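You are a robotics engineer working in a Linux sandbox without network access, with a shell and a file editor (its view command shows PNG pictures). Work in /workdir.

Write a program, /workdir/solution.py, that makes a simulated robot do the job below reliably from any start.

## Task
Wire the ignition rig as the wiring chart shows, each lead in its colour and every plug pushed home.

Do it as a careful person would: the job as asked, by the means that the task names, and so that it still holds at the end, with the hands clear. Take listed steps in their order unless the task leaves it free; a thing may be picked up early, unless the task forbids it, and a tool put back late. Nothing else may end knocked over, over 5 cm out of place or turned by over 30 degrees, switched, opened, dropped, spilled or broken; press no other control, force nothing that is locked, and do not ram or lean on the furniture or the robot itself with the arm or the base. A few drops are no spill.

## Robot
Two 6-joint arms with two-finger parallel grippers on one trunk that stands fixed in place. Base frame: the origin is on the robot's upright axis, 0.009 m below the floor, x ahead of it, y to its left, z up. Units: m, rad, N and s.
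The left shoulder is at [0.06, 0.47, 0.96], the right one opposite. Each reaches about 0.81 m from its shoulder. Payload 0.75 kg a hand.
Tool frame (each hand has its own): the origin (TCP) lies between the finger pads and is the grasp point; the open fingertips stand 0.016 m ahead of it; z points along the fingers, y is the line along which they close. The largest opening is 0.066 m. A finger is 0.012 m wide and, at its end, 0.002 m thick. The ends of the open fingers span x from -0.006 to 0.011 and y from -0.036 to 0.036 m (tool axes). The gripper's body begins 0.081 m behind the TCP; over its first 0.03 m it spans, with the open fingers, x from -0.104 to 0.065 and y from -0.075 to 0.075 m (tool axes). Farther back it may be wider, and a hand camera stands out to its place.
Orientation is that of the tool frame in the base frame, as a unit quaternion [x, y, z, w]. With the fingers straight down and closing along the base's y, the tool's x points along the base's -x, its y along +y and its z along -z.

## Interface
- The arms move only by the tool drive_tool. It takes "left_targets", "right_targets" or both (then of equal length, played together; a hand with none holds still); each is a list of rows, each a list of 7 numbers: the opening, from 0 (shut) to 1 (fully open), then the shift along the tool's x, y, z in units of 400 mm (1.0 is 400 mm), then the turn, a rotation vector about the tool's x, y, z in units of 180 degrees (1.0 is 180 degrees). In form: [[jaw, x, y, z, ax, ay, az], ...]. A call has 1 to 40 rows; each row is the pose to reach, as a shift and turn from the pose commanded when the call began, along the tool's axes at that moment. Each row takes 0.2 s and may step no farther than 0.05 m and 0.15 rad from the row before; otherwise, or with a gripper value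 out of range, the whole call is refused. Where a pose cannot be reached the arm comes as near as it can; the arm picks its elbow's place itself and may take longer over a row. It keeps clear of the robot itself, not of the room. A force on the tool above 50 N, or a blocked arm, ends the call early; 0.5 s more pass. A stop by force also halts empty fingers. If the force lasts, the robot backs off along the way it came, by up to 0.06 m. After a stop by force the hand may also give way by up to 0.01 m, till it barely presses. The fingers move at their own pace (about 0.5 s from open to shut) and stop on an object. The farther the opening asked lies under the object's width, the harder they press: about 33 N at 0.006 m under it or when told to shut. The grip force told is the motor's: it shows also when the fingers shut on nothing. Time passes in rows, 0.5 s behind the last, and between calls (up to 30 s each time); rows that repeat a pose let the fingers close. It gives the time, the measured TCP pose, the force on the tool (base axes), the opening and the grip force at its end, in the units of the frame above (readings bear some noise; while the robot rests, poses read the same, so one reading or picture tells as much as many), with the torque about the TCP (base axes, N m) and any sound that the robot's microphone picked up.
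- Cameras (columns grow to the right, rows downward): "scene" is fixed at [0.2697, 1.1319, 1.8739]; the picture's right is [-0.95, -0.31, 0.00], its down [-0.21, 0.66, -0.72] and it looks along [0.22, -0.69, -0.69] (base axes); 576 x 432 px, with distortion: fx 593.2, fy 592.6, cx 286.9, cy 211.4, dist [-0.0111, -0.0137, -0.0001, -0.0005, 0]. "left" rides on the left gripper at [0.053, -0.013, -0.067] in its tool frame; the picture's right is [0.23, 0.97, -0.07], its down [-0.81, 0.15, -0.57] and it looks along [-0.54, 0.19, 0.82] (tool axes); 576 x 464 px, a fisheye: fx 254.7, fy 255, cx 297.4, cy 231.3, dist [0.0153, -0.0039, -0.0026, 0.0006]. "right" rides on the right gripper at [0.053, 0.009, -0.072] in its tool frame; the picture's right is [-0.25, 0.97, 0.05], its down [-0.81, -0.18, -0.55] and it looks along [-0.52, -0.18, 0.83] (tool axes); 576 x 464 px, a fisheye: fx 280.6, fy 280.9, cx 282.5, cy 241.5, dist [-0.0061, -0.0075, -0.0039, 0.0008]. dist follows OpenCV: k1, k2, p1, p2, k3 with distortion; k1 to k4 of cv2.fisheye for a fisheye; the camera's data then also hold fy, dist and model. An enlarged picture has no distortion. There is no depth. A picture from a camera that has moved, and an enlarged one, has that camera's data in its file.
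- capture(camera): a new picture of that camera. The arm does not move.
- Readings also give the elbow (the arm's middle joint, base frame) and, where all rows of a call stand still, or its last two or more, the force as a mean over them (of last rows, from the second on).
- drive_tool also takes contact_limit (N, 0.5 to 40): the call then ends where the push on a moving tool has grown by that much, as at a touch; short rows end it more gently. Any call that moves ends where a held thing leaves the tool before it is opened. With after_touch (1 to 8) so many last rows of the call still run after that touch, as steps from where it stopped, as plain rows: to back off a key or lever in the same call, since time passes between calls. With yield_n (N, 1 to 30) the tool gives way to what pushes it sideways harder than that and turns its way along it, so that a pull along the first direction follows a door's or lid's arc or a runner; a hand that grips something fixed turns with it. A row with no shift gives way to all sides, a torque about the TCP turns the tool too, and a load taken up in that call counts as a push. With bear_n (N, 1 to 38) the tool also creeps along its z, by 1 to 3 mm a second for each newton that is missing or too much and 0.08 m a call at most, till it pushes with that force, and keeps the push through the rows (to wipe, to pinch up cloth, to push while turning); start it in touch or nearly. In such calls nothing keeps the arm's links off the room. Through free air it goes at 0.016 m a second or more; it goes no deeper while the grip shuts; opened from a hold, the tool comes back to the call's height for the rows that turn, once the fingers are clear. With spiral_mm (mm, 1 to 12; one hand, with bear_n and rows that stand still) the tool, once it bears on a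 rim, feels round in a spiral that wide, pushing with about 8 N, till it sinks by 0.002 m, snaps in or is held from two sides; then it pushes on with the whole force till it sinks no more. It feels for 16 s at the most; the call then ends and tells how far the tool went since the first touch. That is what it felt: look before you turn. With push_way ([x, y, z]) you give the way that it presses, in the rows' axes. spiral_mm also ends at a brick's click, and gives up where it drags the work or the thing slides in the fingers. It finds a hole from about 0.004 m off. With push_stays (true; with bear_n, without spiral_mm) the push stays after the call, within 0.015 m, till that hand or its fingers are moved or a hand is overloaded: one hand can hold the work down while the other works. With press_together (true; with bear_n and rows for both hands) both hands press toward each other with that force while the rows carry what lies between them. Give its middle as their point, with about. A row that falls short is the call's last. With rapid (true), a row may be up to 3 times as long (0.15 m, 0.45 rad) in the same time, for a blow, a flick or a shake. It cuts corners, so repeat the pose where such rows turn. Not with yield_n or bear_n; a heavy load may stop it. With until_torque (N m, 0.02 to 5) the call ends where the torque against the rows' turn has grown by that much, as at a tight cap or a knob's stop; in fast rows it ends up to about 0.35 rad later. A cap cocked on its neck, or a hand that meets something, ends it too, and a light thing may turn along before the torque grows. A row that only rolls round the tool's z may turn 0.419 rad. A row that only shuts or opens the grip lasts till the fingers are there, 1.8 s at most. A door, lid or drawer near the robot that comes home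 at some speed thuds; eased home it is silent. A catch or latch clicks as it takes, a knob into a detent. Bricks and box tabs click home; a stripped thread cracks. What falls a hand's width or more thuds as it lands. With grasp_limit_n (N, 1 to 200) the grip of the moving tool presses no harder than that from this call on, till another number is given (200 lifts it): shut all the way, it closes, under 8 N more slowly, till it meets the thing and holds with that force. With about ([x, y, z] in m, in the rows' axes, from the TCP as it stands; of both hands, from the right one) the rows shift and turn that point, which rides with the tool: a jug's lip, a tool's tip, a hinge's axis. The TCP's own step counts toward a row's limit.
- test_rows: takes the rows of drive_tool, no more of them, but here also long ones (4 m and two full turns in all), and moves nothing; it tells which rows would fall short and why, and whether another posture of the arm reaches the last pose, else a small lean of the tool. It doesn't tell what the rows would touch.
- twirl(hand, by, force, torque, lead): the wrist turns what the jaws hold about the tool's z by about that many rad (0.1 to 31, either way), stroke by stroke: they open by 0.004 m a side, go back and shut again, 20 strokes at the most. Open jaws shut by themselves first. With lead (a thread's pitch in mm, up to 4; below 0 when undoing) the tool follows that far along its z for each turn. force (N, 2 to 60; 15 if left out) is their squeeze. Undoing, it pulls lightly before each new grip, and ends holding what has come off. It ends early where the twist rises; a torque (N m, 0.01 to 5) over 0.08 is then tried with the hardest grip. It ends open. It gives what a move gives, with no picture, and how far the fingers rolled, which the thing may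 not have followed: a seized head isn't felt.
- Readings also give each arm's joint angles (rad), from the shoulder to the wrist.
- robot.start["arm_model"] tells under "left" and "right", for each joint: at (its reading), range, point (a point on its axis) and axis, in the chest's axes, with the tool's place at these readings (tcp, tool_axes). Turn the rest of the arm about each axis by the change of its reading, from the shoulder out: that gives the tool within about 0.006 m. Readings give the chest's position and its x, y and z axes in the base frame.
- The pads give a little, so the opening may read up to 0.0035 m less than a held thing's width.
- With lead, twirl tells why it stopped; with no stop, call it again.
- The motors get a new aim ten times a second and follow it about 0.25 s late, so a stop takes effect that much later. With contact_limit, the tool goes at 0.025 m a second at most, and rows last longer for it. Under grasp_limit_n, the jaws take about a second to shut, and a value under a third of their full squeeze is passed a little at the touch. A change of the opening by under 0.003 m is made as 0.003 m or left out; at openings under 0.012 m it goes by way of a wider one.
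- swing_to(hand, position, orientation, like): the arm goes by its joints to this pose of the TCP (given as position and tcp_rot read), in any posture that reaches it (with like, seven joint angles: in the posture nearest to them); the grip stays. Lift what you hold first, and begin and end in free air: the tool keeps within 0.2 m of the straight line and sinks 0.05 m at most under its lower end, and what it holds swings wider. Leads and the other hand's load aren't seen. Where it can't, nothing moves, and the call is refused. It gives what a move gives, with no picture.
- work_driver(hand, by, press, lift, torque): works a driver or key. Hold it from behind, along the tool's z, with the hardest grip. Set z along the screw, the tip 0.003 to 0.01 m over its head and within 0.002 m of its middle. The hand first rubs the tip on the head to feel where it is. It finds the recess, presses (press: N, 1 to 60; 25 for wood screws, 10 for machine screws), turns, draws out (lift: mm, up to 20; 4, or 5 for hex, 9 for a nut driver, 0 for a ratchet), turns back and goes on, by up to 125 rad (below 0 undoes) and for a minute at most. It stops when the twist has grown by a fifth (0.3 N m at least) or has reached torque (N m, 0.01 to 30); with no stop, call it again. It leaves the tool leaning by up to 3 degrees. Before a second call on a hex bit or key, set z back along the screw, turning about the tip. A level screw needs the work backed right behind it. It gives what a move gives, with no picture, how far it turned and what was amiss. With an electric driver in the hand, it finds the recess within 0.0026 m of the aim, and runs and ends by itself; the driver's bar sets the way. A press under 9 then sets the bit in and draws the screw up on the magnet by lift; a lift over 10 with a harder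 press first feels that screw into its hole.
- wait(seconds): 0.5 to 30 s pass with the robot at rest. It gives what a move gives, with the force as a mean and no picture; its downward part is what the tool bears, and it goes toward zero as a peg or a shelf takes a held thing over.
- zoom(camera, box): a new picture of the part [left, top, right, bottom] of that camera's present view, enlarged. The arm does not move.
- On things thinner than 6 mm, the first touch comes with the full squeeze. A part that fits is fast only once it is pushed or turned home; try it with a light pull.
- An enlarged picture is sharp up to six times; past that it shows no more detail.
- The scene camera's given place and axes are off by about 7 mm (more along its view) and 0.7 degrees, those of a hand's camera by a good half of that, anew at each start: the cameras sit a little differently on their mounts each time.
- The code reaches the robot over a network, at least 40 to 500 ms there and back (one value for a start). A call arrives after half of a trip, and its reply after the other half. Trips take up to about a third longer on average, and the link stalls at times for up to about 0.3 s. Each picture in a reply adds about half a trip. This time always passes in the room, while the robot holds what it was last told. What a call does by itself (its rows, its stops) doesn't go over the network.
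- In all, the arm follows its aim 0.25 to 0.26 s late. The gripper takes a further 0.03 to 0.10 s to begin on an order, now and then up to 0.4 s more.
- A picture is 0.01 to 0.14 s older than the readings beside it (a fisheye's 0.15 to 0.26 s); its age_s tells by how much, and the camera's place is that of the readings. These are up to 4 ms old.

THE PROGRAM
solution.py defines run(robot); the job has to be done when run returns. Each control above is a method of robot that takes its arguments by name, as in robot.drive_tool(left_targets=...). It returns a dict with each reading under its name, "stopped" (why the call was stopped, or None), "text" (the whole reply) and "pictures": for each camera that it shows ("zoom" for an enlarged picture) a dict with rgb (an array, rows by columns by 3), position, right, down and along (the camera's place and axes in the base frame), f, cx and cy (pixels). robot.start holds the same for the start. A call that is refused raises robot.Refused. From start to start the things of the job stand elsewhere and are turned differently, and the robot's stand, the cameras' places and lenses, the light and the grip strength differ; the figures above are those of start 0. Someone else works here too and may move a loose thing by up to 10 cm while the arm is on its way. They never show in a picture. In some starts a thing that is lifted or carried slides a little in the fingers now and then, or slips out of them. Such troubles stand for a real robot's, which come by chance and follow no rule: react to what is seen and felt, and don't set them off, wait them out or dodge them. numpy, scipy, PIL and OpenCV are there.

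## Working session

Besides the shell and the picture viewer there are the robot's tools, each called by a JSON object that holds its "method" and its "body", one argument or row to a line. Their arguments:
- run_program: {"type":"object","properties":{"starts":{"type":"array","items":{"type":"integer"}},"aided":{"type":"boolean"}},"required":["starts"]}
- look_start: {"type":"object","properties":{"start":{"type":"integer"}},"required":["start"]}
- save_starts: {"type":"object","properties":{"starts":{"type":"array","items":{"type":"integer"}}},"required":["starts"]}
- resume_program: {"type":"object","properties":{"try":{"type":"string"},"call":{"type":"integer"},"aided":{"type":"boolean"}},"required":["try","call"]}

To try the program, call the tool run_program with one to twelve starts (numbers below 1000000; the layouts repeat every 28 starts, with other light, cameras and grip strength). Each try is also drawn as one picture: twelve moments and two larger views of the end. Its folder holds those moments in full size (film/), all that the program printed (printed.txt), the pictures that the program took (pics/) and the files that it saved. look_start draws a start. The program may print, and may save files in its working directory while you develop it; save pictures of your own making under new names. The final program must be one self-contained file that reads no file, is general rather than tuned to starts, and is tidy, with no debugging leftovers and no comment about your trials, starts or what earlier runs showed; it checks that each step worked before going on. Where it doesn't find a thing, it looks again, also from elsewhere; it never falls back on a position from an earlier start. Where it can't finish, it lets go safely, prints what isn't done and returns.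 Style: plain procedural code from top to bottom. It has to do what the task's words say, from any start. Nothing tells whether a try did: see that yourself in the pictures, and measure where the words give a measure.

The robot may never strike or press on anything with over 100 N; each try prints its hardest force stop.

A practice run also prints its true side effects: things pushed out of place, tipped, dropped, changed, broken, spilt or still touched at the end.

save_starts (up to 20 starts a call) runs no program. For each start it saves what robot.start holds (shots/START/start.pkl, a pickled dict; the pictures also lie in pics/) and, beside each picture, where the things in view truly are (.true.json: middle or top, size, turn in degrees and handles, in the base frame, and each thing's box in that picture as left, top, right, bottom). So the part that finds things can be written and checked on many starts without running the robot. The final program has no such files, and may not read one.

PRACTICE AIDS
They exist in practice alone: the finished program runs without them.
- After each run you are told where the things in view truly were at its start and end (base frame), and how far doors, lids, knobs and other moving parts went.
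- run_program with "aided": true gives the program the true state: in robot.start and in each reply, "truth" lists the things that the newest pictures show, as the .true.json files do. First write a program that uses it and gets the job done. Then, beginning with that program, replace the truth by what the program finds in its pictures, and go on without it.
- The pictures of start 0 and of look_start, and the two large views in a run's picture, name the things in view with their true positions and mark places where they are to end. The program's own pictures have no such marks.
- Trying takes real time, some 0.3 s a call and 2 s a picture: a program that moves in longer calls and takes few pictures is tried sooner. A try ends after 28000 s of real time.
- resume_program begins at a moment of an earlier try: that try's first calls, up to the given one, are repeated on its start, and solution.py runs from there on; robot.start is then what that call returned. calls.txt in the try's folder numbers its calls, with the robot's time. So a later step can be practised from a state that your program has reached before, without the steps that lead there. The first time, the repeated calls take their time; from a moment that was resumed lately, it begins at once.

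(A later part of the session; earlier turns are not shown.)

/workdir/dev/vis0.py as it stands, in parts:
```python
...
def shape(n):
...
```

```bash
cd /workdir; cat src/80_plugging.py; cat dev/dbg.py; cat dev/build.sh
```

```text
# ---------------------------------------------------------------- plugging in

STIFFNESS = np.array([100, 240, 235, 50, 100, 20])  # of the joints, N m / rad
ROOM_TO_PLUG = np.array([0.008, 0.002, -0.001, 0.002, 0.008])  # that the hand needs at each stage


def over_socket(hand, socket, turn, height):
    """The tool pose that has the held plug's tip upright at a height over a socket's mouth."""
    mouth = pose(seat_of(socket)[:3, :3], on_rig(SOCKETS[socket]) + UP * height)
    return tool_round(mouth, arms[hand]["holds"]["pose"], turn)


def ways_in(hand, socket):
    """For each turn about a socket the postures before it, over it, at home and drawn back, and their merit."""
    over = over_socket(hand, socket, TURNS, 0.008)
    home = over_socket(hand, socket, TURNS, -measure(plug_for(socket), "pin"))
    poses = np.stack([shifted(backed(over, 0.04), UP * 0.02), over, home, backed(home, 0.03), backed(home, 0.07)], axis=1)
    q, merit = merits(hand, poses, ROOM_TO_PLUG)
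    onward = unit(on_rig(SOCKETS[lead_of(socket)[1]]) - on_rig(SOCKETS[socket]))
    merit += 100 * np.minimum(unwound(hand, q[:, 2], onward) - 0.025, 0)
    merit += 80 * np.minimum(past_palm(hand, q[:, 2:], arch(socket)).min(axis=1) - 0.02, 0)
    from_leads = room_from_leads(hand, q[:, 1:]).min(axis=1)
    return q, merit + 60 * np.minimum(from_leads, 0.025) + 250 * np.minimum(from_leads, 0)


def with_twist(merit):
    """A turn is worth less where those next to it are worse, since the plug is twisted as it goes in."""
    beside = [np.maximum(np.minimum(np.roll(merit, k, axis=-1), np.roll(merit, -k, axis=-1)), merit - 3) for k in (1, 2)]
    return np.minimum.reduce([merit, beside[0], 0.75 * merit + 0.25 * beside[1]])


def sits_well(hand):
    """Whether a hand holds the plug that is its part, and in a way that will do for it."""
    part, holds = job["parts"][hand], arms[hand]["holds"]
    proud, shallow = hold_of(hand)
    if holds["kind"] != part["kind"] or not part["socket"]:
        return holds["kind"] == part["kind"] and holds["by_pin"]
    angle = np.arctan2(holds["pose"][0, 2], holds["pose"][2, 2])
    return (0.012 < proud < 0.026 and shallow < 0.008 and 0.65 < angle < (1.08 if part["kind"] == "long" else 1.37)
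            and with_twist(ways_in(hand, part["socket"])[1]).max() > part["merit"] - 2 - job["setbacks"])


def good_turns(hand, socket):
    """The best few turns of a hand about its socket, with their postures and merits."""
    q, merit = ways_in(hand, socket)
    merit = with_twist(merit)
    good = [k for k in np.argsort(-merit)[:8] if merit[k] >= merit.max() - 0.6 * (1 + job["setbacks"])]
    return TURNS[good], q[good], merit[good]


def bring_one(hand, socket):
    """Bring a hand before its socket; gives its turn about that."""
    turns, q, merit = good_turns(hand, socket)
    merit += 200 * np.minimum(room_for_both({hand: q[:, 0]}) - 0.008, 0)
    return turns[travel_to_best({hand: q[:, 0]}, merit, "reach the " + socket, 0.6)]


def bring_both(hand, socket):
    """Bring a hand before its socket, and the other to wait where the lead is slack, untwisted and before the first."""
    other, partner = OTHER[hand], lead_of(socket)[1]
    turns, q, merit = good_turns(hand, socket)
    mouth, reach = on_rig(SOCKETS[socket]), 0.62 * LEADS[job["colour"]][0] * size()
    pin_side = np.sign(arms[other]["holds"]["pose"][0, 2])
    waiting = np.array([pose(about(2, turn + aside) @ about(0, roll) @ about(1, lean) @ axes(-UP, [pin_side, 0, 0]),
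                             mouth + UP * 0.04 + reach * (heading(turn) * np.cos(rise) + UP * np.sin(rise)))
                        for turn in TURNS[::2] for rise in (0.1, 0.4, 0.7) for aside in (-1, 0, 1)
                        for roll in (-0.8, 0, 0.8) for lean in (0.4, 0.8)])
    other_q, other_merit = merits(other, waiting[:, None], 0.015)
    if job["parts"][other]["socket"]:
        other_merit -= 10 * length((waiting[:, :3, 3] - on_rig(SOCKETS[partner])) * [1, 1, 0])
    waiting, other_q, other_merit = (values[np.isfinite(other_merit)] for values in (waiting, other_q, other_merit))
    total = merit[:, None] + 0.5 * other_merit
    for stages, row in zip(q, total):
        room = room_for_both({hand: stages[::2], other: other_q}, [other]).min(axis=1)
        lead = sail(lead_from(lead_ends({hand: stages[2], other: other_q})))
        ahead = unit(waiting[:, :2, 3] - mouth[:2]) @ unit(tool_pose(hand, stages[2])[:2, 2])
        row += np.where(room > 0.008, 100 * np.minimum(room, 0.035), -np.inf) + 3 * np.minimum(ahead, 0.2)
        row += 50 * np.minimum(past_palm(hand, stages[2:], lead).min(axis=1), 0.025)
        row += 50 * np.minimum(past_palm(other, other_q, lead)[:, 0], 0.025)
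        row -= 0.7 * twist_cost(twisted(job["twist"], {}, {hand: stages[2], other: other_q[:, 0]}))
    own, others = np.indices(total.shape).reshape(2, -1)
    choice = travel_to_best({hand: q[own, 0], other: other_q[others, 0]}, 3 * total.ravel(), "bring a lead to the rig", 0.7)
    return turns[own[choice]]


def mouth_by_sight(hand, socket, otherwise):
    """Where a socket's mouth is by the hand's own readings, as its camera sees the rig now."""
    mouth = on_rig(SOCKETS[socket])
    view = look(hand, mouth, 0.7)
    assumed = view["pose"]
    marks = locate(view)
    return placed(assumed @ np.linalg.inv(view["pose"]), mouth) if socket in marks or len(marks) > 2 else otherwise


def steer(hand, socket, turn, mouth, height, pace=0.3):
    move_to(hand, shifted(over_socket(hand, socket, turn, height), mouth - on_rig(SOCKETS[socket])), pace=pace)
    return held_pose(hand)[:3, 3] - mouth


def bear(hand, socket, turn, mouth, force, twists=0):
    """Press the held plug straight down (or pull it up) with about this force, twisting it to and fro.

    Gives where its tip then is from the mouth.
    """
    arm = arms[hand]
    tip = held_pose(hand)[:3, 3]
    turns = turn + 0.1 * np.sin(np.arange(8 * twists + 1) * np.pi / 4)
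    T = shifted(over_socket(hand, socket, turns, tip[2] - mouth[2]), mouth - on_rig(SOCKETS[socket]))
    q, way = joints_for(hand, T[0]), joints_for(hand, shifted(T, -UP * 0.002 * np.sign(force)))
    load = np.concatenate([-UP, np.cross(tip - tool_pose(hand)[:3, 3], -UP)]) * force
    arm["going"] = np.clip((way[0] - q) / 0.0008, -1, 1)
    sag, friction = sag_and_friction(hand, q)
    way += sag + arm["trim"][0] + friction * arm["going"] + joint_effects(hand, q).T @ load / STIFFNESS
    send({hand: [arm["command"] + (way[0] - arm["command"]) * share for share in (0.35, 0.7)] + [*way, way[-1]]})
    return held_pose(hand)[:3, 3] - mouth


def circle_on(hand, socket, turn, mouth):
    """Lead the pin's tip round in small circles, so that it slips off the rim into the hole."""
    t = np.linspace(0, 1, 25)[1:]
    circles = heading(4 * np.pi * t) * 0.0018 * np.sin(np.pi * t)[:, None] ** 0.5
    T = shifted(over_socket(hand, socket, turn, -0.0045), mouth - on_rig(SOCKETS[socket]) + circles)
    send({hand: led(hand, joints_for(hand, T))})


def find_hole(hand, socket, turn):
    """Set the pin's tip into the socket's mouth; gives where the mouth is by the hand's readings."""
    seen = on_rig(SOCKETS[socket])
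    sight = (over_socket(hand, socket, turn, 0) @ mount_of(hand))[:3, 3] - seen
    for farther in (0, 0, 0.002, -0.002, 0.004, -0.004):  # the camera tells the distance least well
        steer(hand, socket, turn, seen, np.clip(0.028 - sight[2], 0.008, 0.025))
        check_hold(hand)
        seen = mouth_by_sight(hand, socket, seen)
        mouth = seen - unit(sight * [1, 1, 0]) * farther * (1 + job["setbacks"] % 2 / 2)
        for height in (0.006, 0.0035, 0.003, 0.0025, 0.002, 0.0017, 0.0014, 0.0012, 0.001):
            if length(steer(hand, socket, turn, mouth, height)[:2]) < 0.0007 and height < 0.004:
                break
        tip = steer(hand, socket, turn, mouth, -0.003)
        if tip[2] > -0.0018:
            tip = bear(hand, socket, turn, mouth, 1.5)
        if tip[2] > -0.0018:
            circle_on(hand, socket, turn, mouth)
            tip = bear(hand, socket, turn, mouth, 2)
        if tip[2] < -0.0018 and length(tip[:2]) < 0.003:
            return mouth + tip * [1, 1, 0]
    steer(hand, socket, turn, seen, 0.02)
    raise Trouble("the hole of the %s was not found" % socket)


def grip_anew(hand, socket, turn, mouth):
    """Take a fresh hold of a plug that stands in its socket."""
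    holds = arms[hand]["holds"]
    height = bear(hand, socket, turn, mouth, 0)[2]
    set_jaw(hand, arms[hand]["opening"] + 0.009)
    holds["pose"] = plug_in_hand(holds["kind"], np.arccos(holds["pose"][2, 2]))
    for _ in range(2):
        steer(hand, socket, turn, mouth, height)
    close_on(hand, holds["kind"], held_pose(hand))


def push_home(hand, socket, turn, mouth):
    """Push and twist a plug in until it is heard to snap home."""
    pin = measure(plug_for(socket), "pin")
    force, depth, snaps = 7, 0, job["heard"].count("snap")
    for _ in range(24):
        bear(hand, socket, turn, mouth, force, 2 * (depth > 0.006 and force < 21))
        if job["heard"].count("snap") == snaps:
            check_hold(hand)
        before, depth = depth, mouth[2] - held_pose(hand)[2, 3]
        if job["heard"].count("snap") > snaps:
            return depth > pin - 0.006
        if depth < 0.006 and 10 < force < 16:
            circle_on(hand, socket, turn, mouth)
        if depth > 0.006:
            mouth = mouth + (held_pose(hand)[:3, 3] - mouth) * [0.7, 0.7, 0]
            if placed(np.linalg.inv(arms[hand]["holds"]["pose"]), [0.011, 0, 0.016])[2] > -pin - 0.0005:
                grip_anew(hand, socket, turn, mouth)
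        if depth - before < 0.0012 or force < 11:
            if force > min(20 + 3 * job["jams"].count(socket), 30):
                break
            force += 2 if force < 21 else 4
    return False


def as_it_stands(hand, socket):
    """The hand's turn about a socket in which its plug stands, and where the mouth is by its readings."""
    T = held_pose(hand)
    R = seat_of(socket)[:3, :3].T @ T[:3, :3]
    return np.arctan2(R[1, 0], R[0, 0]), np.append(T[:2, 3], on_rig(SOCKETS[socket])[2])


def draw_out(hand, socket):
    """Pull the held plug straight out of a socket."""
    (turn, mouth), heard = as_it_stands(hand, socket), job["heard"]
    for force in (4, 7, 9, 11, 11, 13, 13, 15, 15, 18, 18, 21, 24, 27, 30):
        if bear(hand, socket, turn, mouth, -force, 1)[2] > -0.003:
            steer(hand, socket, turn, mouth, 0.02)
            job["heard"] = heard
            go_while_free(hand, UP * 0.05)
            return
    bear(hand, socket, turn, mouth, 0)
    raise Trouble("the plug sticks in the " + socket)


def take_seated(hand, socket):
    """Take hold of a plug that stands in a socket."""
    kind = plug_for(socket)
    held = plug_in_hand(kind, job["parts"][hand]["angle"])
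    set_jaw(hand, width_at(kind, False) + 0.007)
    job["plugged"].remove(socket)
    arms[hand]["holds"] = dict(kind=kind, pose=held)
    q, merit = ways_in(hand, socket)
    arms[hand]["holds"] = None
    job["plugged"].append(socket)
    choice = best_of(with_twist(merit), "reach the " + socket)
    take(hand, dict(kind=kind, pose=seat_of(socket)), held, q[choice, 4], at_rest, 0.007)
    job["plugged"].remove(socket)
    job["loose"].discard(socket)


def seat(hand, socket, turn, mouth):
    """Push the plug home that has its pin in a socket, and leave it there."""
    home = push_home(hand, socket, turn, mouth)
    bear(hand, socket, turn, held_pose(hand)[:3, 3], 0)
    if not home:
        job["jams"].append(socket)
        raise Trouble("the plug does not go home in the " + socket)
    job["plugged"].append(socket)
    if holders() == [hand]:
        job["leads"] = np.vstack([job["leads"], arch(socket)])
    let_go(hand, 0.009)
    retire(hand)


def plug_in(hand, socket, turn):
    seat(hand, socket, turn, find_hole(hand, socket, turn))



# ---- practice-only logging
import pickle as _pk, time as _tm, traceback as _tb
np.set_printoptions(precision=4,suppress=True,linewidth=200)
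_T0=_tm.time();_N=[0,0.0,None]
def log(*a):
    with open('log.txt','a') as f: print('[%d %.0fs r%.0f]'%(_N[0],_N[1],_tm.time()-_T0),*a,file=f)
def _rec(kind,**k):
    with open('log.pkl','ab') as f: _pk.dump(dict(kind=kind,n=_N[0],t=_N[1],**k),f)
class _Proxy:
    def __init__(s,r): s._r=r;s.start=r.start;s.Refused=r.Refused
    def __getattr__(s,name):
        def f(**k):
            if _tm.time()-_T0>6000: raise RuntimeError('Error: real-time cap')
            r=getattr(s._r,name)(**k);_N[0]+=1;_N[1]=r.get('time_s',_N[1]);_N[2]=r.get('truth',_N[2])
            if 'time_s' in r:
                _rec('call',name=name,reply={a:b for a,b in r.items() if a not in('pictures','text')})
                extra=[l for l in r['text'].split('\n') if not l.startswith(('time_s','left_','right_','chest','stops so','left j','right j'))]
                if extra: log('TEXT',extra)
            return r
        return f
def _state():
    import copy
    return copy.deepcopy(({k:v for k,v in job.items() if k not in('robot','sightings')},{h:{k:(v if k!='lens' else {a:(b if a!='rgb' else np.zeros(b.shape[:2]+(0,))) for a,b in v.items()}) for k,v in arms[h].items()} for h in arms}))
_look=look
def look(hand,target,spread):
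    import sys
    v=_look(hand,target,spread);fr=sys._getframe(1);who=[]
    while fr and fr.f_code.co_name!='run':
        if not fr.f_code.co_name.startswith('_'): who.append(fr.f_code.co_name)
        fr=fr.f_back
    v['n']=_N[0]
    _rec('view',who=who,target=target,spread=spread,state=_state(),truth=_N[2],view={k:(x if k!='rgb' else cv2.imencode('.png',x)[1]) for k,x in v.items() if k in('rgb','f','centre','pose','hand','q','n','opening')})
    return v
_send=send
def send(commands,**o):
    r=_send(commands,**o);_rec('send',arms={h:{k:np.copy(arms[h][k]) for k in('q','command','going','trim','force','opening')} for h in commands});return r
_run=run
def run(robot):
    try: _run(_Proxy(robot))
    except Exception: log("\n".join(l for l in _tb.format_exc().split("\n") if not l.startswith("    ") and ", in _w" not in l))
    finally: log('END real %.0f cpu %.0f'%(_tm.time()-_T0,_tm.process_time()));_rec('end',state=_state(),truth=_N[2])
def mark(name): _rec('mark',name=name,state=_state(),truth=_N[2]);log('MARK',name)
def resume_from(robot,run,name):
    with open('/workdir/runs/%s/log.pkl'%run,'rb') as f:
        while True:
            r=_pk.load(f)
            if r['kind']=='mark' and (r['name']==name or r['n']==name): break
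    j,a=r['state'];job.clear();job.update(j,robot=robot,sightings=[]);arms.clear();arms.update(a);_N[0]=r['n'];_N[1]=r['t']
def _trace(name,after=None,before=None):
    f=globals().get(name)
    if f is None: return
    def _w(*a,**k):
        if before: before(*a,**k)
        r=f(*a,**k)
        if after: after(r,*a,**k)
        return r
    globals()[name]=_w
_SHOTS=[0]
def shot(who,cams=('scene',)):
    _SHOTS[0]+=1
    for c in cams if _SHOTS[0]<60 else ():
        if c=='scene':
            p=job['robot'].start['pictures']['scene'];d=on_rig([-.12,0,.17])-p['position'];u=np.array([d@p['right'],d@p['down']])/(d@p['along'])*p['f']+[p['cx'],p['cy']]
            p=job['robot'].zoom(camera=c,box=[int(v) for v in(*np.maximum(u-120,0),*np.minimum(u+120,[576,432]))])['pictures']['zoom']
        else: p=job['robot'].capture(camera=c)['pictures'][c]
        _rec('shot',who=[who],view=dict(hand=c,rgb=cv2.imencode('.png',p['rgb'])[1]))
_trace('relax',before=lambda h:(log('RELAX',h,_f(arms[h]['force'])),shot('relax',('scene',h))))
_trace('push_home',lambda r,*a:shot('pushed'))
def note(t): job['setbacks']+=1;shot('trouble');log('TROUBLE',t,[f.name for f in _tb.extract_tb(t.__traceback__) if f.name[0]!='_'][1:])
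def _mm(v): return ' '.join('%.1f'%x for x in np.ravel(v)*1000)
def _f(v): return ' '.join('%.1f'%x for x in np.ravel(v))
for _n in('find_plug','pick_up','hold_up','take_hanging','let_hang','bring_both','plug_in','push_home','hand_over','wire','lay_down','take_seated','draw_out','inspect','recover'):
    _trace(_n,before=lambda *a,_n=_n,**k:mark(_n+' '+' '.join(x for x in a if isinstance(x,str))))
def _held(r,h,*a):
    H=arms[h]['holds']['pose'];log(' hold',h,_FIT.pop() if _FIT else '',_mm(H[:3,3]),'phi %.1f'%np.degrees(np.arctan2(H[0,2],H[2,2])),arms[h]['holds']['kind'],'open',_mm(arms[h]['opening']),'bite',_mm(bite_of(H)),'proud/shallow',_mm(hold_of(h)))
_FIT=[]
_trace('best_fit',lambda r,*a:_FIT.__setitem__(slice(None),['%.2f'%r[1]]))
_trace('check_hold',_held,lambda h,*a:_FIT.clear())
_trace('in_other_hand',lambda r,h,p,reach:log('  other',_FIT,r and _mm(gap(held_pose(OTHER[h]),r['pose']))))
_trace('steer',lambda r,h,s,t,m,z,*a,**k:log('  steer',_mm(z),'->',_mm(r),'F',_f(arms[h]['force'])))
_trace('bear',lambda r,h,s,t,m,z,*a,**k:log('  bear',z,'->',_mm(r),'F',_f(arms[h]['force']),'tilt',_f(np.degrees(held_pose(h)[:2,2]))))
_MK=[]
_trace('locate',lambda r,*a:_MK.__setitem__(slice(None),r))
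_trace('mouth_by_sight',lambda r,h,s,o:log('  mouth',_mm(r-on_rig(SOCKETS[s])),len(_MK),s in _MK))
_trace('plug_in',before=lambda *a:log('  twist %.0f'%np.degrees(job['twist'])))
_trace('see_hanging',lambda r,h:log('  hangs off',job['colour'],_mm(job['hangs off']),'tail',lead_ends({})[0]))
_trace('plan_wiring',lambda r:log('PLAN',' | '.join('%s %s:%s %.0f, %s:%s %.0f'%(c,a['hand'][0],a['socket'],np.degrees(a['angle']),b['hand'][0],b['socket'],np.degrees(b['angle'])) for c,a,b in r)))
_trace('at_rest',lambda r,*a:log('  rest',*((r['pose'][:3,3],r['pose'][:3,2].round(2)) if r else ('None',))))
_trace('plugs_on_bench',lambda r,*a:log('  seen',[(p['colour'],p['kind'],round(float(p['fit']),2)) for p in r]))

_trace('state_of',lambda r,h,c,s:log('  stands',h,s,r,_FIT))
_trace('inspect',lambda r:log('INSPECTED',len(job['plugged']),job['loose']))
_trace('follow_rig',lambda r,h:log('  rig',job['rig']))
#!/bin/bash
cd /workdir
if [ -z "$1" ]; then cat src/*.py > solution.py; else cat src/*.py "$@" > solution.py; fi
python3 -m py_compile solution.py
```

```bash
cd /workdir; head -8 runs/031_start1020/printed.txt | cut -c1-150; ls runs/031_start1020/pics | wc -l; ls runs/031_start1020/pics | head -4; ls runs/031_start1020/pics | tail -2; echo; head -14 runs/031_start1021/printed.txt | cut -c1-130; ls runs/031_start1021/pics | wc -l; head -3 runs/031_start1021/calls.txt | cut -c1-200;  ls runs/031_start1029/pics | wc -l; cat dev/pick.py dev/shots.py
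```

```text
Setback: the hanging plug is not seen.
Setback: the hanging plug is not seen.
Setback: the hanging plug is not seen.
Setback: the hanging plug is not seen.
Setback: the hanging plug is not seen.
Setback: the hanging plug is not seen.
Setback: the hanging plug is not seen.
Setback: the hanging plug is not seen.
2844
000_left.json
000_left.png
000_right.json
000_right.png
999_zoom.json
999_zoom.png

Setback: the right hand does not see the plug that it is to take.
Setback: the hanging plug is not seen.
Setback: the right hand does not see the plug that it is to take.
Setback: the right hand does not see the plug that it is to take.
Setback: the right hand does not see the plug that it is to take.
Setback: the right hand does not see the plug that it is to take.
Setback: the arm was stopped in row 6 (right hand): the force on the tool passed its limit at 50 N (the readings are from after th
Setback: no yellow lead was found.
Setback: no yellow lead was found.
Setback: no yellow lead was found.
Setback: no yellow lead was found.
Setback: no yellow lead was found.
Setback: no yellow lead was found.
Setback: no yellow lead was found.
2440
1 1.4 s swing_to
2 3.0 s swing_to
3 4.0 s drive_tool
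620
# pick.py side cols RUN:n,n RUN:n ...
from util import *
side,cols=int(sys.argv[1]),int(sys.argv[2]);ims=[]
for a in sys.argv[3:]:
    run,ns=a.split(':');ns=[int(x) for x in ns.split(',')];V=[r for r in recs(run) if r['kind'] in('view','shot')]
    for n in ns:
        r=min(V,key=lambda r:abs(r['n']-n))
        im=cv2.imdecode(r['view']['rgb'],1);s=side/max(im.shape[:2]);im=cv2.resize(im,None,fx=s,fy=s,interpolation=cv2.INTER_AREA)
        c=np.zeros((side,side,3),np.uint8);c[:im.shape[0],:im.shape[1]]=np.clip(im*1.3,0,255)[:side,:side]
        cv2.putText(c,'%s %d %s %s'%(run[9:],r['n'],r['view']['hand'][0],r['who'][0]),(3,14),0,.5,(0,255,255),1,cv2.LINE_AA);ims.append(c)
while len(ims)%cols: ims.append(ims[0]*0)
save('views',np.vstack([np.hstack(ims[i:i+cols]) for i in range(0,len(ims),cols)]))
# shots.py RUN side cols [max]: the hand-camera shots of a run
from util import *
side,cols=int(sys.argv[2]),int(sys.argv[3]);ims=[]
for r in recs(sys.argv[1],'shot'):
    im=cv2.imdecode(r['view']['rgb'],1)
    if r['view']['hand']!='scene': im=im[20:420,100:500]
    s=side/max(im.shape[:2]);im=cv2.resize(im,None,fx=s,fy=s,interpolation=cv2.INTER_AREA)
    c=np.zeros((side,side,3),np.uint8);c[:im.shape[0],:im.shape[1]]=np.clip(im*1.3,0,255)[:side,:side]
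    cv2.putText(c,'%d %s'%(r['n'],r['who'][0]),(3,14),0,.5,(0,255,255),1,cv2.LINE_AA);ims.append(c)
ims=ims[:int(sys.argv[4]) if len(sys.argv)>4 else 99]
while len(ims)%cols: ims.append(ims[0]*0)
save('views',np.vstack([np.hstack(ims[i:i+cols]) for i in range(0,len(ims),cols)]))
```

```bash
cd /workdir; cat > dev/pp.py <<'E'
# pp.py RUN side cols a:b[:step] | n,n,...   : pictures of a tidy run
import sys,glob,cv2,numpy as np,os
run=sys.argv[1];side,cols=int(sys.argv[2]),int(sys.argv[3])
fs={int(os.path.basename(f).split('_')[0]):f for f in glob.glob('/workdir/runs/%s/pics/*.png'%run)}
ks=sorted(fs)
a=sys.argv[4]
if ':' in a:
    p=[int(x) for x in a.split(':')];sel=[k for k in ks if p[0]<=k<p[1]][::p[2] if len(p)>2 else 1]
else: sel=[int(x) for x in a.split(',')]
ims=[]
for k in sel:
    im=cv2.imread(fs[k]);s=side/max(im.shape[:2]);im=cv2.resize(im,None,fx=s,fy=s,interpolation=cv2.INTER_AREA)
    c=np.zeros((side,side,3),np.uint8);c[:im.shape[0],:im.shape[1]]=np.clip(im*1.3,0,255)[:side,:side]
    cv2.putText(c,'%d'%k,(3,14),0,.5,(0,255,255),1,cv2.LINE_AA);ims.append(c)
while len(ims)%cols: ims.append(ims[0]*0)
cv2.imwrite('/workdir/v/views.png',np.vstack([np.hstack(ims[i:i+cols]) for i in range(0,len(ims),cols)]))
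print(len(ks),ks[-1],len(sel))
E
python3 dev/pp.py 031_start1020 130 10 30:110
```

```text
1420 4055 24
```

View /workdir/v/views.png

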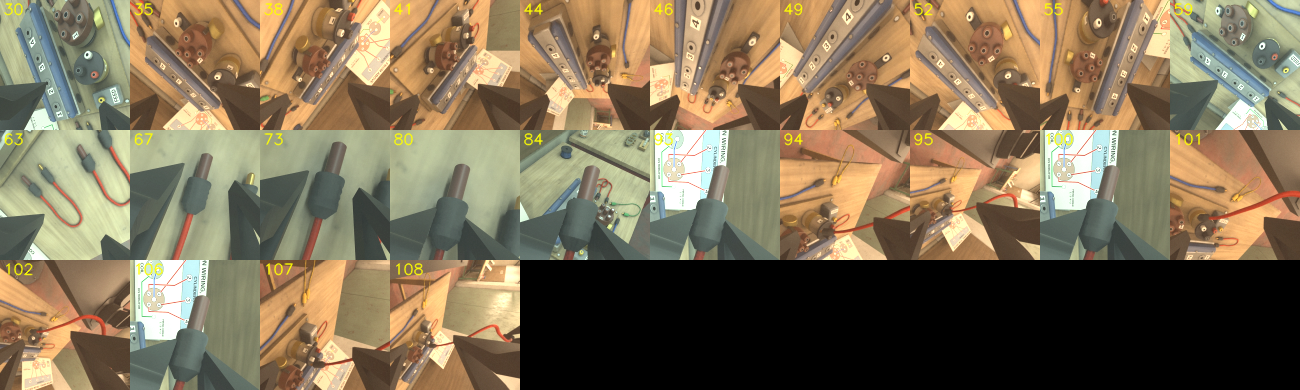

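```bash
cd /workdir; python3 dev/pp.py 031_start1020 430 3 94,101,107,113,114,102; cat src/30_pictures.py src/50_plugs.py
```

```text
1420 4055 6
# ---------------------------------------------------------------- pictures

def given_pose(picture):
    R = np.stack([picture["right"], picture["down"], picture["along"]], axis=1)
    return pose(Rotation.from_matrix(R).as_matrix(), picture["position"])


def look(hand, target, spread):
    """An undistorted picture toward a point; spread is the tangent of half the picture's angle."""
    lens = arms[hand]["lens"]
    camera = tool_pose(hand) @ mount_of(hand)
    ahead = placed(np.linalg.inv(camera), target)
    middle = ahead[:2] / max(ahead[2], 0.5 * length(ahead))
    size = np.array(lens["rgb"].shape[1::-1])
    half = np.full(2, spread * 0.7)
    centre = unit(middle) * np.arctan(length(middle))
    for _ in range(20):  # the box in the fisheye whose corners span the wanted square
        corners = centre + half * np.array([[-1, -1], [-1, 1], [1, -1], [1, 1]])
        flat = unit(corners) * np.tan(np.minimum(length(corners), 1.2))[:, None]
        half = half * (2 * spread / np.ptp(flat, axis=0)) ** 0.4
        centre = centre + 0.25 * (middle - (flat.min(axis=0) + flat.max(axis=0)) / 2)
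    low = np.clip((centre - half) * lens["f"] + [lens["cx"], lens["cy"]], 0, size - 40)
    high = np.clip((centre + half) * lens["f"] + [lens["cx"], lens["cy"]], low + 40, size)
    reply = job["robot"].zoom(camera=hand, box=[int(v) for v in (*low, *high)])
    job["heard"] += str(reply.get("heard", ""))
    picture = reply["pictures"]["zoom"]
    return prepared(dict(rgb=picture["rgb"], f=picture["f"], centre=np.array([picture["cx"], picture["cy"]]) - 0.3,
                         pose=camera, hand=hand, q=arms[hand]["q"],
                         hands=[(np.linalg.inv(tool_pose(h)) @ camera, arms[h]["opening"]) for h in HANDS]))


def prepared(view):
    """Add the smoothed picture and its edge field (edge strength times the doubled edge angle)."""
    view["smooth"] = cv2.GaussianBlur(view["rgb"].astype(np.float32), (0, 0), 0.7)
    gx, gy = (cv2.Sobel(view["smooth"], -1, *order, scale=0.125) for order in ((1, 0), (0, 1)))
    xx, yy, xy = (gx * gx).sum(axis=2), (gy * gy).sum(axis=2), (gx * gy).sum(axis=2)
    strength = np.sqrt(xx + yy)
    view["field"] = np.dstack([xx - yy, 2 * xy]) / (strength * (strength + 12) + 1e-6)[..., None]
    return view


def pixels(view, points, camera=None):
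    local = placed(np.linalg.inv(view["pose"] if camera is None else camera), points)
    return local[..., :2] / np.maximum(local[..., 2:], 1e-3) * view["f"] + view["centre"]


def inside(view, uv, margin=2):
    return np.all((uv > margin) & (uv < np.array(view["rgb"].shape[1::-1]) - 1 - margin), axis=-1)


def sample(image, uv, border=cv2.BORDER_REPLICATE):
    return cv2.remap(image, np.clip(uv, -3e4, 3e4).astype(np.float32), None, cv2.INTER_LINEAR, borderMode=border)


def outline(view, points, tangents):
    """The pixels of points on an edge and the edge's normals in the picture."""
    uv = pixels(view, points)
    along = unit(pixels(view, points + tangents * 1e-5) - uv)
    return uv, along[:, ::-1] * [1, -1]


def outline_scores(view, uv, normals, reach):
    """How well an outline meets edges for each shift up to reach (columns, rows)."""
    ru, rv = reach
    field = cv2.split(cv2.copyMakeBorder(view["field"], rv, rv, ru, ru, cv2.BORDER_CONSTANT))
    scores = np.zeros((2 * rv + 1, 2 * ru + 1), np.float32)
    for (u, v), (a, b) in zip(np.rint(uv).astype(int), normals):
        for part, share in zip(field, (a * a - b * b, 2 * a * b)):
            cv2.scaleAdd(part[v:v + 2 * rv + 1, u:u + 2 * ru + 1], share, scores, scores)
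    return scores / len(uv)


def peaks(scores, least, count, apart=5):
    """Columns and rows of the highest local maxima."""
    rows, columns = np.nonzero((scores >= cv2.dilate(scores, np.ones((apart, apart)))) & (scores > least))
    best = np.argsort(-scores[rows, columns])[:count]
    return np.stack([columns[best], rows[best]], axis=1)


def edges_near(view, uv, normals, reach):
    """The offset along each normal to the clearest edge within reach, and that edge's strength."""
    t = np.arange(-np.ceil(2 * reach) - 2, np.ceil(2 * reach) + 3) / 2
    colours = cv2.remap(view["smooth"], (uv[:, None] + normals[:, None] * t[:, None]).astype(np.float32), None,
                        cv2.INTER_CUBIC, borderMode=cv2.BORDER_REPLICATE)
    change = colours[:, 2:] - colours[:, :-2]
    slope = length(2 * change - change.mean(axis=2, keepdims=True))
    middle = slope[:, 1:-1] * (slope[:, 1:-1] >= np.maximum(slope[:, :-2], slope[:, 2:]))
    at = (middle / (middle + 15) * (1 - 0.4 * (t[2:-2] / reach) ** 2)).argmax(axis=1) + 1
    before, top, after = (slope[np.arange(len(uv)), at + k] for k in (-1, 0, 1))
    between = np.clip(0.5 * (before - after) / np.minimum(before - 2 * top + after, -1e-3), -1, 1)
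    return t[at + 1] + between * 0.5, top * (top >= np.maximum(before, after))


def outline_shift(view, uv, normals):
    """The small shift that lays a closed outline on its edges, and how well it then fits."""
    shift = np.zeros(3)
    A = np.column_stack([normals, np.ones(len(uv))])
    for reach, slack in ((2, 1.5), (1.5, 0.7), (1.5, 0.4)):
        offset, strength = edges_near(view, uv + shift[:2] + normals * shift[2], normals, reach)
        weight = np.minimum(strength / 12, 1) / np.hypot(1, offset / slack)
        B = A.T * weight ** 2
        shift += np.linalg.solve(B @ A + np.eye(3) * 0.1, B @ offset)
    return shift[:2], weight.mean()


# ---------------------------------------------------------------- seeing plugs
# A plug's frame has its origin at the tip of the pin and its z axis pointing out of the pin.

PLUGS = {kind: dict(zip(("pin", "pin radius", "length", "radius", "end radius"), np.array(measures) / 1000))
         for kind, measures in {"long": (27.65, 5.87, 60.45, 11.65, 4.75), "short": (14.25, 3.77, 49.3, 9.0, 4.8),
                                "bullet": (12.2, 2.5, 41.1, 8.15, 3.25)}.items()}
PADS = np.array([0.0025, 0, 0.004])  # the middle of the pads in the tool frame
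# The faces of a fingertip, with y counted from its pad: outward direction and offset.
WEDGE = np.array([(0, -1, 0, -0.0005), (0, 1, 0.25, 0.007), (1, 0, 0.3, 0.0155), (-1, 0, 0.3, 0.011),
                  (0, 0, 1, 0.0165), (0, 0, -1, 0.02)])
# Each colour's hue and how far that may be off, in degrees, and its least saturation.
TINTS = {"red": (1, 16, 0.36), "blue": (220, 18, 0.3), "yellow": (50, 16, 0.52), "green": (125, 35, 0.27)}
COLOURS = {"long": ["red"], "short": ["red", "blue"], "bullet": ["yellow", "green"]}


def measure(kind, name):
    return PLUGS[kind][name] * size()


def profile(kind):
    """The corners of a plug's outline: how far each lies behind the tip, and its radius."""
    pin, pin_radius, end, radius, end_radius = PLUGS[kind].values()
    grooves = [(pin + 0.0042 + 0.00255 * k, radius - 0.00062 * (k % 2)) for k in range(7)]
    return size() * np.array([(0, 0), (1e-6, pin_radius / 2), (0.00205, pin_radius), (pin, pin_radius),
                              (pin + 1e-6, radius - 0.0007), (pin + 0.001, radius), *grooves, (end - 0.0081, radius),
                              (end, end_radius), (end + 1e-6, end_radius - 0.0013), (end + 1e-5, end_radius - 0.0013)])


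def silhouette(kind, eye, step):
    """Points and tangents of a plug's outline as seen from eye, all in the plug's frame."""
    back, radius = profile(kind).T
    away, toward = np.hypot(eye[0], eye[1]), np.arctan2(eye[1], eye[0])
    flare = np.diff(radius) / np.diff(back)
    limb = (radius[:-1] - flare * (back[:-1] + eye[2])) / away  # a face is seen where cos(angle) > limb
    at = np.arange(step / 2, back[-1], step)
    face = np.searchsorted(back, at) - 1
    at, face = (np.tile(v[np.abs(limb[face]) < 1], 2) for v in (at, face))
    out = heading(toward + np.arccos(limb[face]) * np.repeat([1, -1], len(at) // 2))
    points = [out * np.interp(at, back, radius)[:, None] - UP * at[:, None]]
    tangents = [out * flare[face, None] - UP]
    for k in range(1, len(back) - 1):
        angle = np.linspace(-np.pi, np.pi, int(2 * np.pi * radius[k] / step) + 4, endpoint=False)
        seen_before, seen_after = np.cos(angle) > limb[k - 1], np.cos(angle) > limb[k]
        rim = (seen_before != seen_after) & (flare[k] < flare[k - 1])
        if max(abs(flare[k - 1]), abs(flare[k])) < 100:
            rim &= np.abs(np.cos(angle)) < 0.6
        out = heading(toward + angle[rim | (seen_before & seen_after & (flare[k] - flare[k - 1] > 100))])
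        points.append(out * radius[k] - UP * back[k])
        tangents.append(np.cross(UP, out))
    points, tangents = np.vstack(points), np.vstack(tangents)
    ray = points[:, None] + unit(eye - points)[:, None] * np.arange(0.001, 0.03, 0.001)[:, None]
    room = length(ray[..., :2]) - np.interp(-ray[..., 2], back, radius, left=0)
    seen = room.min(axis=1) > -0.00005
    return points[seen], tangents[seen]


def behind_fingers(view, points):
    """Which points the fingers of either hand hide in a view."""
    hidden = np.zeros(len(points), bool)
    for camera, opening in view["hands"]:
        ray = camera[:3, 3], placed(camera @ np.linalg.inv(view["pose"]), points)
        for side in (1, -1):
            start, end = ((p * [1, side, 1] - [0, opening / 2, 0]) @ WEDGE[:, :3].T - WEDGE[:, 3] for p in ray)
            share = start / (start - end + 1e-12)
            hidden |= share.max(axis=1, where=end < start, initial=0) < share.min(axis=1, where=end > start, initial=1)
    return hidden


def sunk(points):
    """Which points lie within a socket."""
    offsets = points[:, None] - on_rig(np.array(list(SOCKETS.values())))
    return np.any((length(offsets[..., :2]) < 0.0075) & (offsets[..., 2] < 0.001), axis=1)


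def plug_outline(view, kind, T, step):
    points, tangents = silhouette(kind, placed(np.linalg.inv(T), view["pose"][:3, 3]), step)
    uv, normals = outline(view, placed(T, points), tangents @ T[:3, :3].T)
    keep = inside(view, uv) & ~behind_fingers(view, placed(T, points)) & ~sunk(placed(T, points))
    return points[keep], uv[keep], normals[keep]


def fit_plug(view, kind, T, spread, reach=0.003, expected=None):
    """Lay a plug's outline on the edges in a view; gives its pose and the share of the outline that fits."""
    expected = T if expected is None else expected
    prior = np.linalg.inv(spread)
    for round_, narrowing in enumerate((1, 1, 0.8, 0.6, 0.45, 0.3, 0.2, 0.1, 0, 0)):
        per_metre = view["f"] / length(T[:3, 3] - view["pose"][:3, 3])
        points, uv, normals = plug_outline(view, kind, T, np.clip(2 / per_metre, 0.0006, 0.0012))
        if len(uv) < 30:
            return T, 0.0
        if round_ == 0:
            span = max(int(reach * per_metre), 2)
            scores = cv2.GaussianBlur(outline_scores(view, uv, normals, [span] * 2), (0, 0), min(reach, 0.005) * per_metre / 8)
            offset, weight = normals @ (np.array(cv2.minMaxLoc(scores)[3]) - span), 1 / span
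        else:
            span = max(min(reach, 0.003) * narrowing * per_metre, 2)
            offset, strength = edges_near(view, uv, normals, span)
            weight = np.minimum(strength / 8, 1) / (1 + (offset / (0.5 * span)) ** 2) ** 2 / (0.5 * span) ** 2
        _, J = slopes(lambda d: np.sum(pixels(view, placed(nudged(T, d), points)) * normals, axis=1), np.zeros(6), 1e-6)
        T = nudged(T, np.linalg.solve(prior + (J.T * weight) @ J, prior @ gap(T, expected) + (J.T * weight) @ offset))
    return T, np.mean((np.abs(offset) < 0.6 + 0.0001 * per_metre) * np.clip(strength / 4 - 0.5, 0, 1))


def spread_of(T, shift, turn):
    """The covariance of a pose, in its own axes, from spreads along and about the base's axes."""
    R = np.kron(np.eye(2), T[:3, :3])
    return R.T @ np.diag(np.concatenate([np.broadcast_to(shift, 3), np.broadcast_to(turn, 3)]) ** 2) @ R


def has_tint(rgb, name):
    """Which pixels have the colour of this name."""
    hue, saturation, value = cv2.split(cv2.cvtColor(rgb / 255, cv2.COLOR_RGB2HSV))
    if name == "black":
        return (saturation < 0.3) & (value < 0.55)
    middle, off, least = TINTS[name]
    return (np.abs((hue - middle + 180) % 360 - 180) < off) & (saturation > least)


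def colour_of(view, kind, T):
    """The colour of a plug's lead, or None if the colours are not those of such a plug."""
    end = measure(kind, "length")
    behind = np.linspace([measure(kind, "pin") + 0.005, end + 0.004], [end - 0.008, end + 0.011], 7)
    rgb = np.median(sample(view["smooth"], pixels(view, placed(T, -UP * behind[..., None]))), axis=0, keepdims=True)
    return next((colour for colour in COLOURS[kind]
                 if has_tint(rgb, colour if kind == "bullet" else "black")[0, 0] and has_tint(rgb, colour)[0, 1]), None)


def turned_view(view, R, f):
    """The same picture as a camera with the axes R and the focal length f would have taken it."""
    rays = np.array([[*((np.array(corner) * view["rgb"].shape[1::-1] - view["centre"]) / view["f"]), 1]
                     for corner in ((0, 0), (0, 1), (1, 0), (1, 1))]) @ view["pose"][:3, :3].T @ R
    corners = np.clip(rays[:, :2] / np.maximum(rays[:, 2:], 0.01), -1.3, 1.3) * f
    columns, rows = np.maximum(np.ptp(corners, axis=0).astype(int), 100)
    grid = np.dstack([*np.meshgrid(np.arange(columns), np.arange(rows)), np.full((rows, columns), f)])
    uv = pixels(view, (grid + [*corners.min(axis=0), 0]) @ R.T + view["pose"][:3, 3])
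    rgb = sample(cv2.GaussianBlur(view["rgb"], (0, 0), 0.45 * view["f"] / f), uv)
    turned = prepared(dict(rgb=rgb, f=f, centre=-corners.min(axis=0), pose=pose(R, view["pose"][:3, 3])))
    turned["field"] *= inside(view, uv)[..., None]
    return turned


def likely_plugs(flat, kind, colours, guesses, count):
    """Slide each guessed pose across a view; gives the plugs that meet the right colours and the most edges."""
    reach = np.array(flat["rgb"].shape[1::-1]) // 2
    lead, body = (np.pad(sum(has_tint(flat["smooth"], name) for name in names), reach[::-1, None]).astype(np.float32)
                  for names in (colours, colours if kind == "bullet" else ["black"]))
    lead, body = cv2.dilate(lead, np.ones((3, 3))), cv2.blur(body, (5, 5)) ** 0.5
    behind = np.array([measure(kind, "pin") + 0.007, measure(kind, "length") - 0.012, measure(kind, "length") + 0.008])
    found = []
    for T in guesses:
        points, tangents = silhouette(kind, placed(np.linalg.inv(T), flat["pose"][:3, 3]), 0.002)
        uv, normals = outline(flat, placed(T, points), tangents @ T[:3, :3].T)
        middle = np.rint(uv.mean(axis=0))
        probes = np.rint(pixels(flat, placed(T, -UP * behind[:, None])) - middle + reach).astype(int)
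        if not inside(flat, np.vstack([uv - middle + reach, probes])).all():
            continue
        scores = outline_scores(flat, uv - middle + reach, normals, reach)
        for mask, (u, v) in zip((body, body, lead), probes):
            scores *= mask[v:v + scores.shape[0], u:u + scores.shape[1]]
        depth = placed(np.linalg.inv(flat["pose"]), placed(T, points.mean(axis=0)))[2]
        for peak in peaks(scores, 0.12, 5, 9):
            found.append((scores[peak[1], peak[0]] * length(uv - middle).mean() ** 0.35, peak,
                          shifted(T, flat["pose"][:3, :2] @ (peak - middle) * depth / flat["f"])))
    chosen = []
    for _, peak, T in sorted(found, key=lambda item: -item[0]):
        if len(chosen) < count and sum(length(peak - other) < 10 for other, _ in chosen) < 3 and not seems_seated(flat, T):
            chosen.append((peak, T))
    return [dict(kind=kind, pose=T) for _, T in chosen]


def grip_point(plug):
    return placed(plug["pose"], -UP * (measure(plug["kind"], "pin") + measure(plug["kind"], "length") - 0.004) / 2)


def refit(view, plug, shift, turn, reach):
    """A plug as it is seen in a view, if its pose was known to within this shift and turn."""
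    T, fit = fit_plug(view, plug["kind"], plug["pose"], spread_of(plug["pose"], shift, turn), reach)
    return dict(plug, pose=T, fit=fit)


def refit_freely(view, plug):
    """A plug that does not fit well may do so when it leans or is farther off."""
    T, fit = fit_free(view, plug["kind"], plug["pose"], 0.015) if plug["fit"] < 0.8 else (None, 0)
    return dict(plug, pose=T, fit=fit) if fit > plug["fit"] + 0.08 else plug


def confirmed(view, candidates, colours):
    """Those of some roughly fitted plugs that are really there, the clearest first."""
    def in_line(a, b):
        return length(np.cross(grip_point(a) - eye, unit(grip_point(b) - eye))) < 0.013

    eye, plugs = view["pose"][:3, 3], []
    for plug in sorted(candidates, key=lambda plug: -plug["fit"]):
        if plug["fit"] > 0.35 and not any(in_line(plug, other) and other["fit"] > 0.8 for other in plugs):
            plug = refit_freely(view, plug)
            plug["colour"] = colour_of(view, plug["kind"], plug["pose"])
            if seems_seated(view, plug["pose"]) or behind_fingers(view, placed(plug["pose"], -UP * [[0.01], [0.03]])).all():
                continue
            if plug["colour"] in colours and plug["fit"] > max([0.6] + [other["fit"] for other in plugs if in_line(plug, other)]):
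                plugs = [other for other in plugs if not in_line(plug, other)] + [plug]
    return sorted(plugs, key=lambda plug: -plug["fit"])


def plugs_on_bench(view, near):
    """The plugs that lie on the bench in a view from above."""
    eye = view["pose"][:3, 3]
    flat = turned_view(view, axes(-UP, view["pose"][:3, 0]), (eye[2] - bench()) / 0.0015)
    candidates = []
    for kind in PLUGS:
        below = np.array([near[0], near[1], bench() + measure(kind, "radius") - 0.001])
        guesses = [pose(axes(way, UP), below + way * 0.025) for way in heading(np.radians(np.arange(0, 360, 9)))]
        candidates += likely_plugs(flat, kind, COLOURS[kind], guesses, 14)
    return confirmed(view, [refit(view, plug, (0.01, 0.01, 0.005), (0.08, 0.08, 0.2), 0.004) for plug in candidates], LEADS)


def plugs_near(view, kind, colour, near):
    """The plugs of one kind and colour that hang, lean or lie in any way near a place."""
    eye = view["pose"][:3, 3]
    R = axes(near - eye, view["pose"][:3, 0])
    flat = turned_view(view, R, min(length(near - eye) / 0.0014, view["f"]))
    ways = [R @ unit(heading(turn) + UP * away) for turn in np.radians(np.arange(0, 360, 10)) for away in (-0.8, -0.2, 0.5, 1.1)]
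    guesses = [pose(axes(way, R[:, 2]), eye + (near - eye) * 1.13 ** k + way * 0.025)
               for way in ways if way[2] < 0.3 for k in range(-4, 4)]
    return confirmed(view, [refit(view, plug, 0.03, 0.3, 0.003) for plug in likely_plugs(flat, kind, [colour], guesses, 16)], [colour])


def seat_of(socket):
    """The pose of a plug that is home in a socket."""
    return pose(axes(-UP, [1, 0, 0]), on_rig(SOCKETS[socket]) - UP * measure(plug_for(socket), "pin"))


def seems_seated(view, T):
    """Whether what looks like a plug at T may be one that stands in a socket."""
    eye = view["pose"][:3, 3]
    sight = unit(placed(T, -UP * 0.03) - eye)
    return any(length(np.cross(on_rig(SOCKETS[name]) + UP * 0.015 - eye, sight)) < 0.016 for name in job["plugged"])


def pivoted(T, point, axis, angles):
    R = rotation(np.outer(angles, axis))
    return pose(R, point - R @ point) @ T


def best_fit(views, kind, starts, spread, reach):
    """Fit a plug from one start after another, the expected pose first, until it fits well."""
    best = starts[0], 0.0
    for start in starts:
        for view in views:
            T, fit = fit_plug(view, kind, start, spread, reach, starts[0])
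            if fit > 0.4:
                T, fit = fit_plug(view, kind, T, spread, 0.001, starts[0])
            miss = gap(starts[0], T)
            fit -= 0.003 * miss @ np.linalg.solve(spread, miss)
            if fit > best[1]:
                best = T, fit
        if best[1] > 0.78:
            break
    return best


def fit_free(view, kind, T, reach):
    """Fit a plug that nothing holds, from several leans and distances, which one view tells least well."""
    middle = placed(T, -UP * 0.025)
    sight = unit(middle - view["pose"][:3, 3])
    starts = [shifted(leaning, sight * farther) for farther in (0, -0.6 * reach, 0.6 * reach)
              for leaning in pivoted(T, middle, unit(np.cross(T[:3, 2], sight)), (0, -0.12, 0.12))]
    return best_fit([view], kind, starts, spread_of(T, reach, 0.2), reach)


def fit_held(view, hand, T, play, pivot):
    """Fit the plug in a hand, which may have squeezed it narrower and let it slide and pivot between the pads."""
    tool = tool_pose(hand)
    squeezed = dict(view, pose=tool @ np.diag([1, 1 / 0.94, 1, 1]) @ np.linalg.inv(tool) @ view["pose"])
    starts = pivoted(T, placed(tool, PADS), tool[:3, 1], pivot * np.array([0, -0.6, 0.6, -1.2, 1.2, -2, 2]))
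    spread = spread_of(np.linalg.inv(tool) @ T, play, (0.03, pivot, 0.03))
    return best_fit([squeezed, view], arms[hand]["holds"]["kind"], starts, spread, 1.5 * np.max(play))
```

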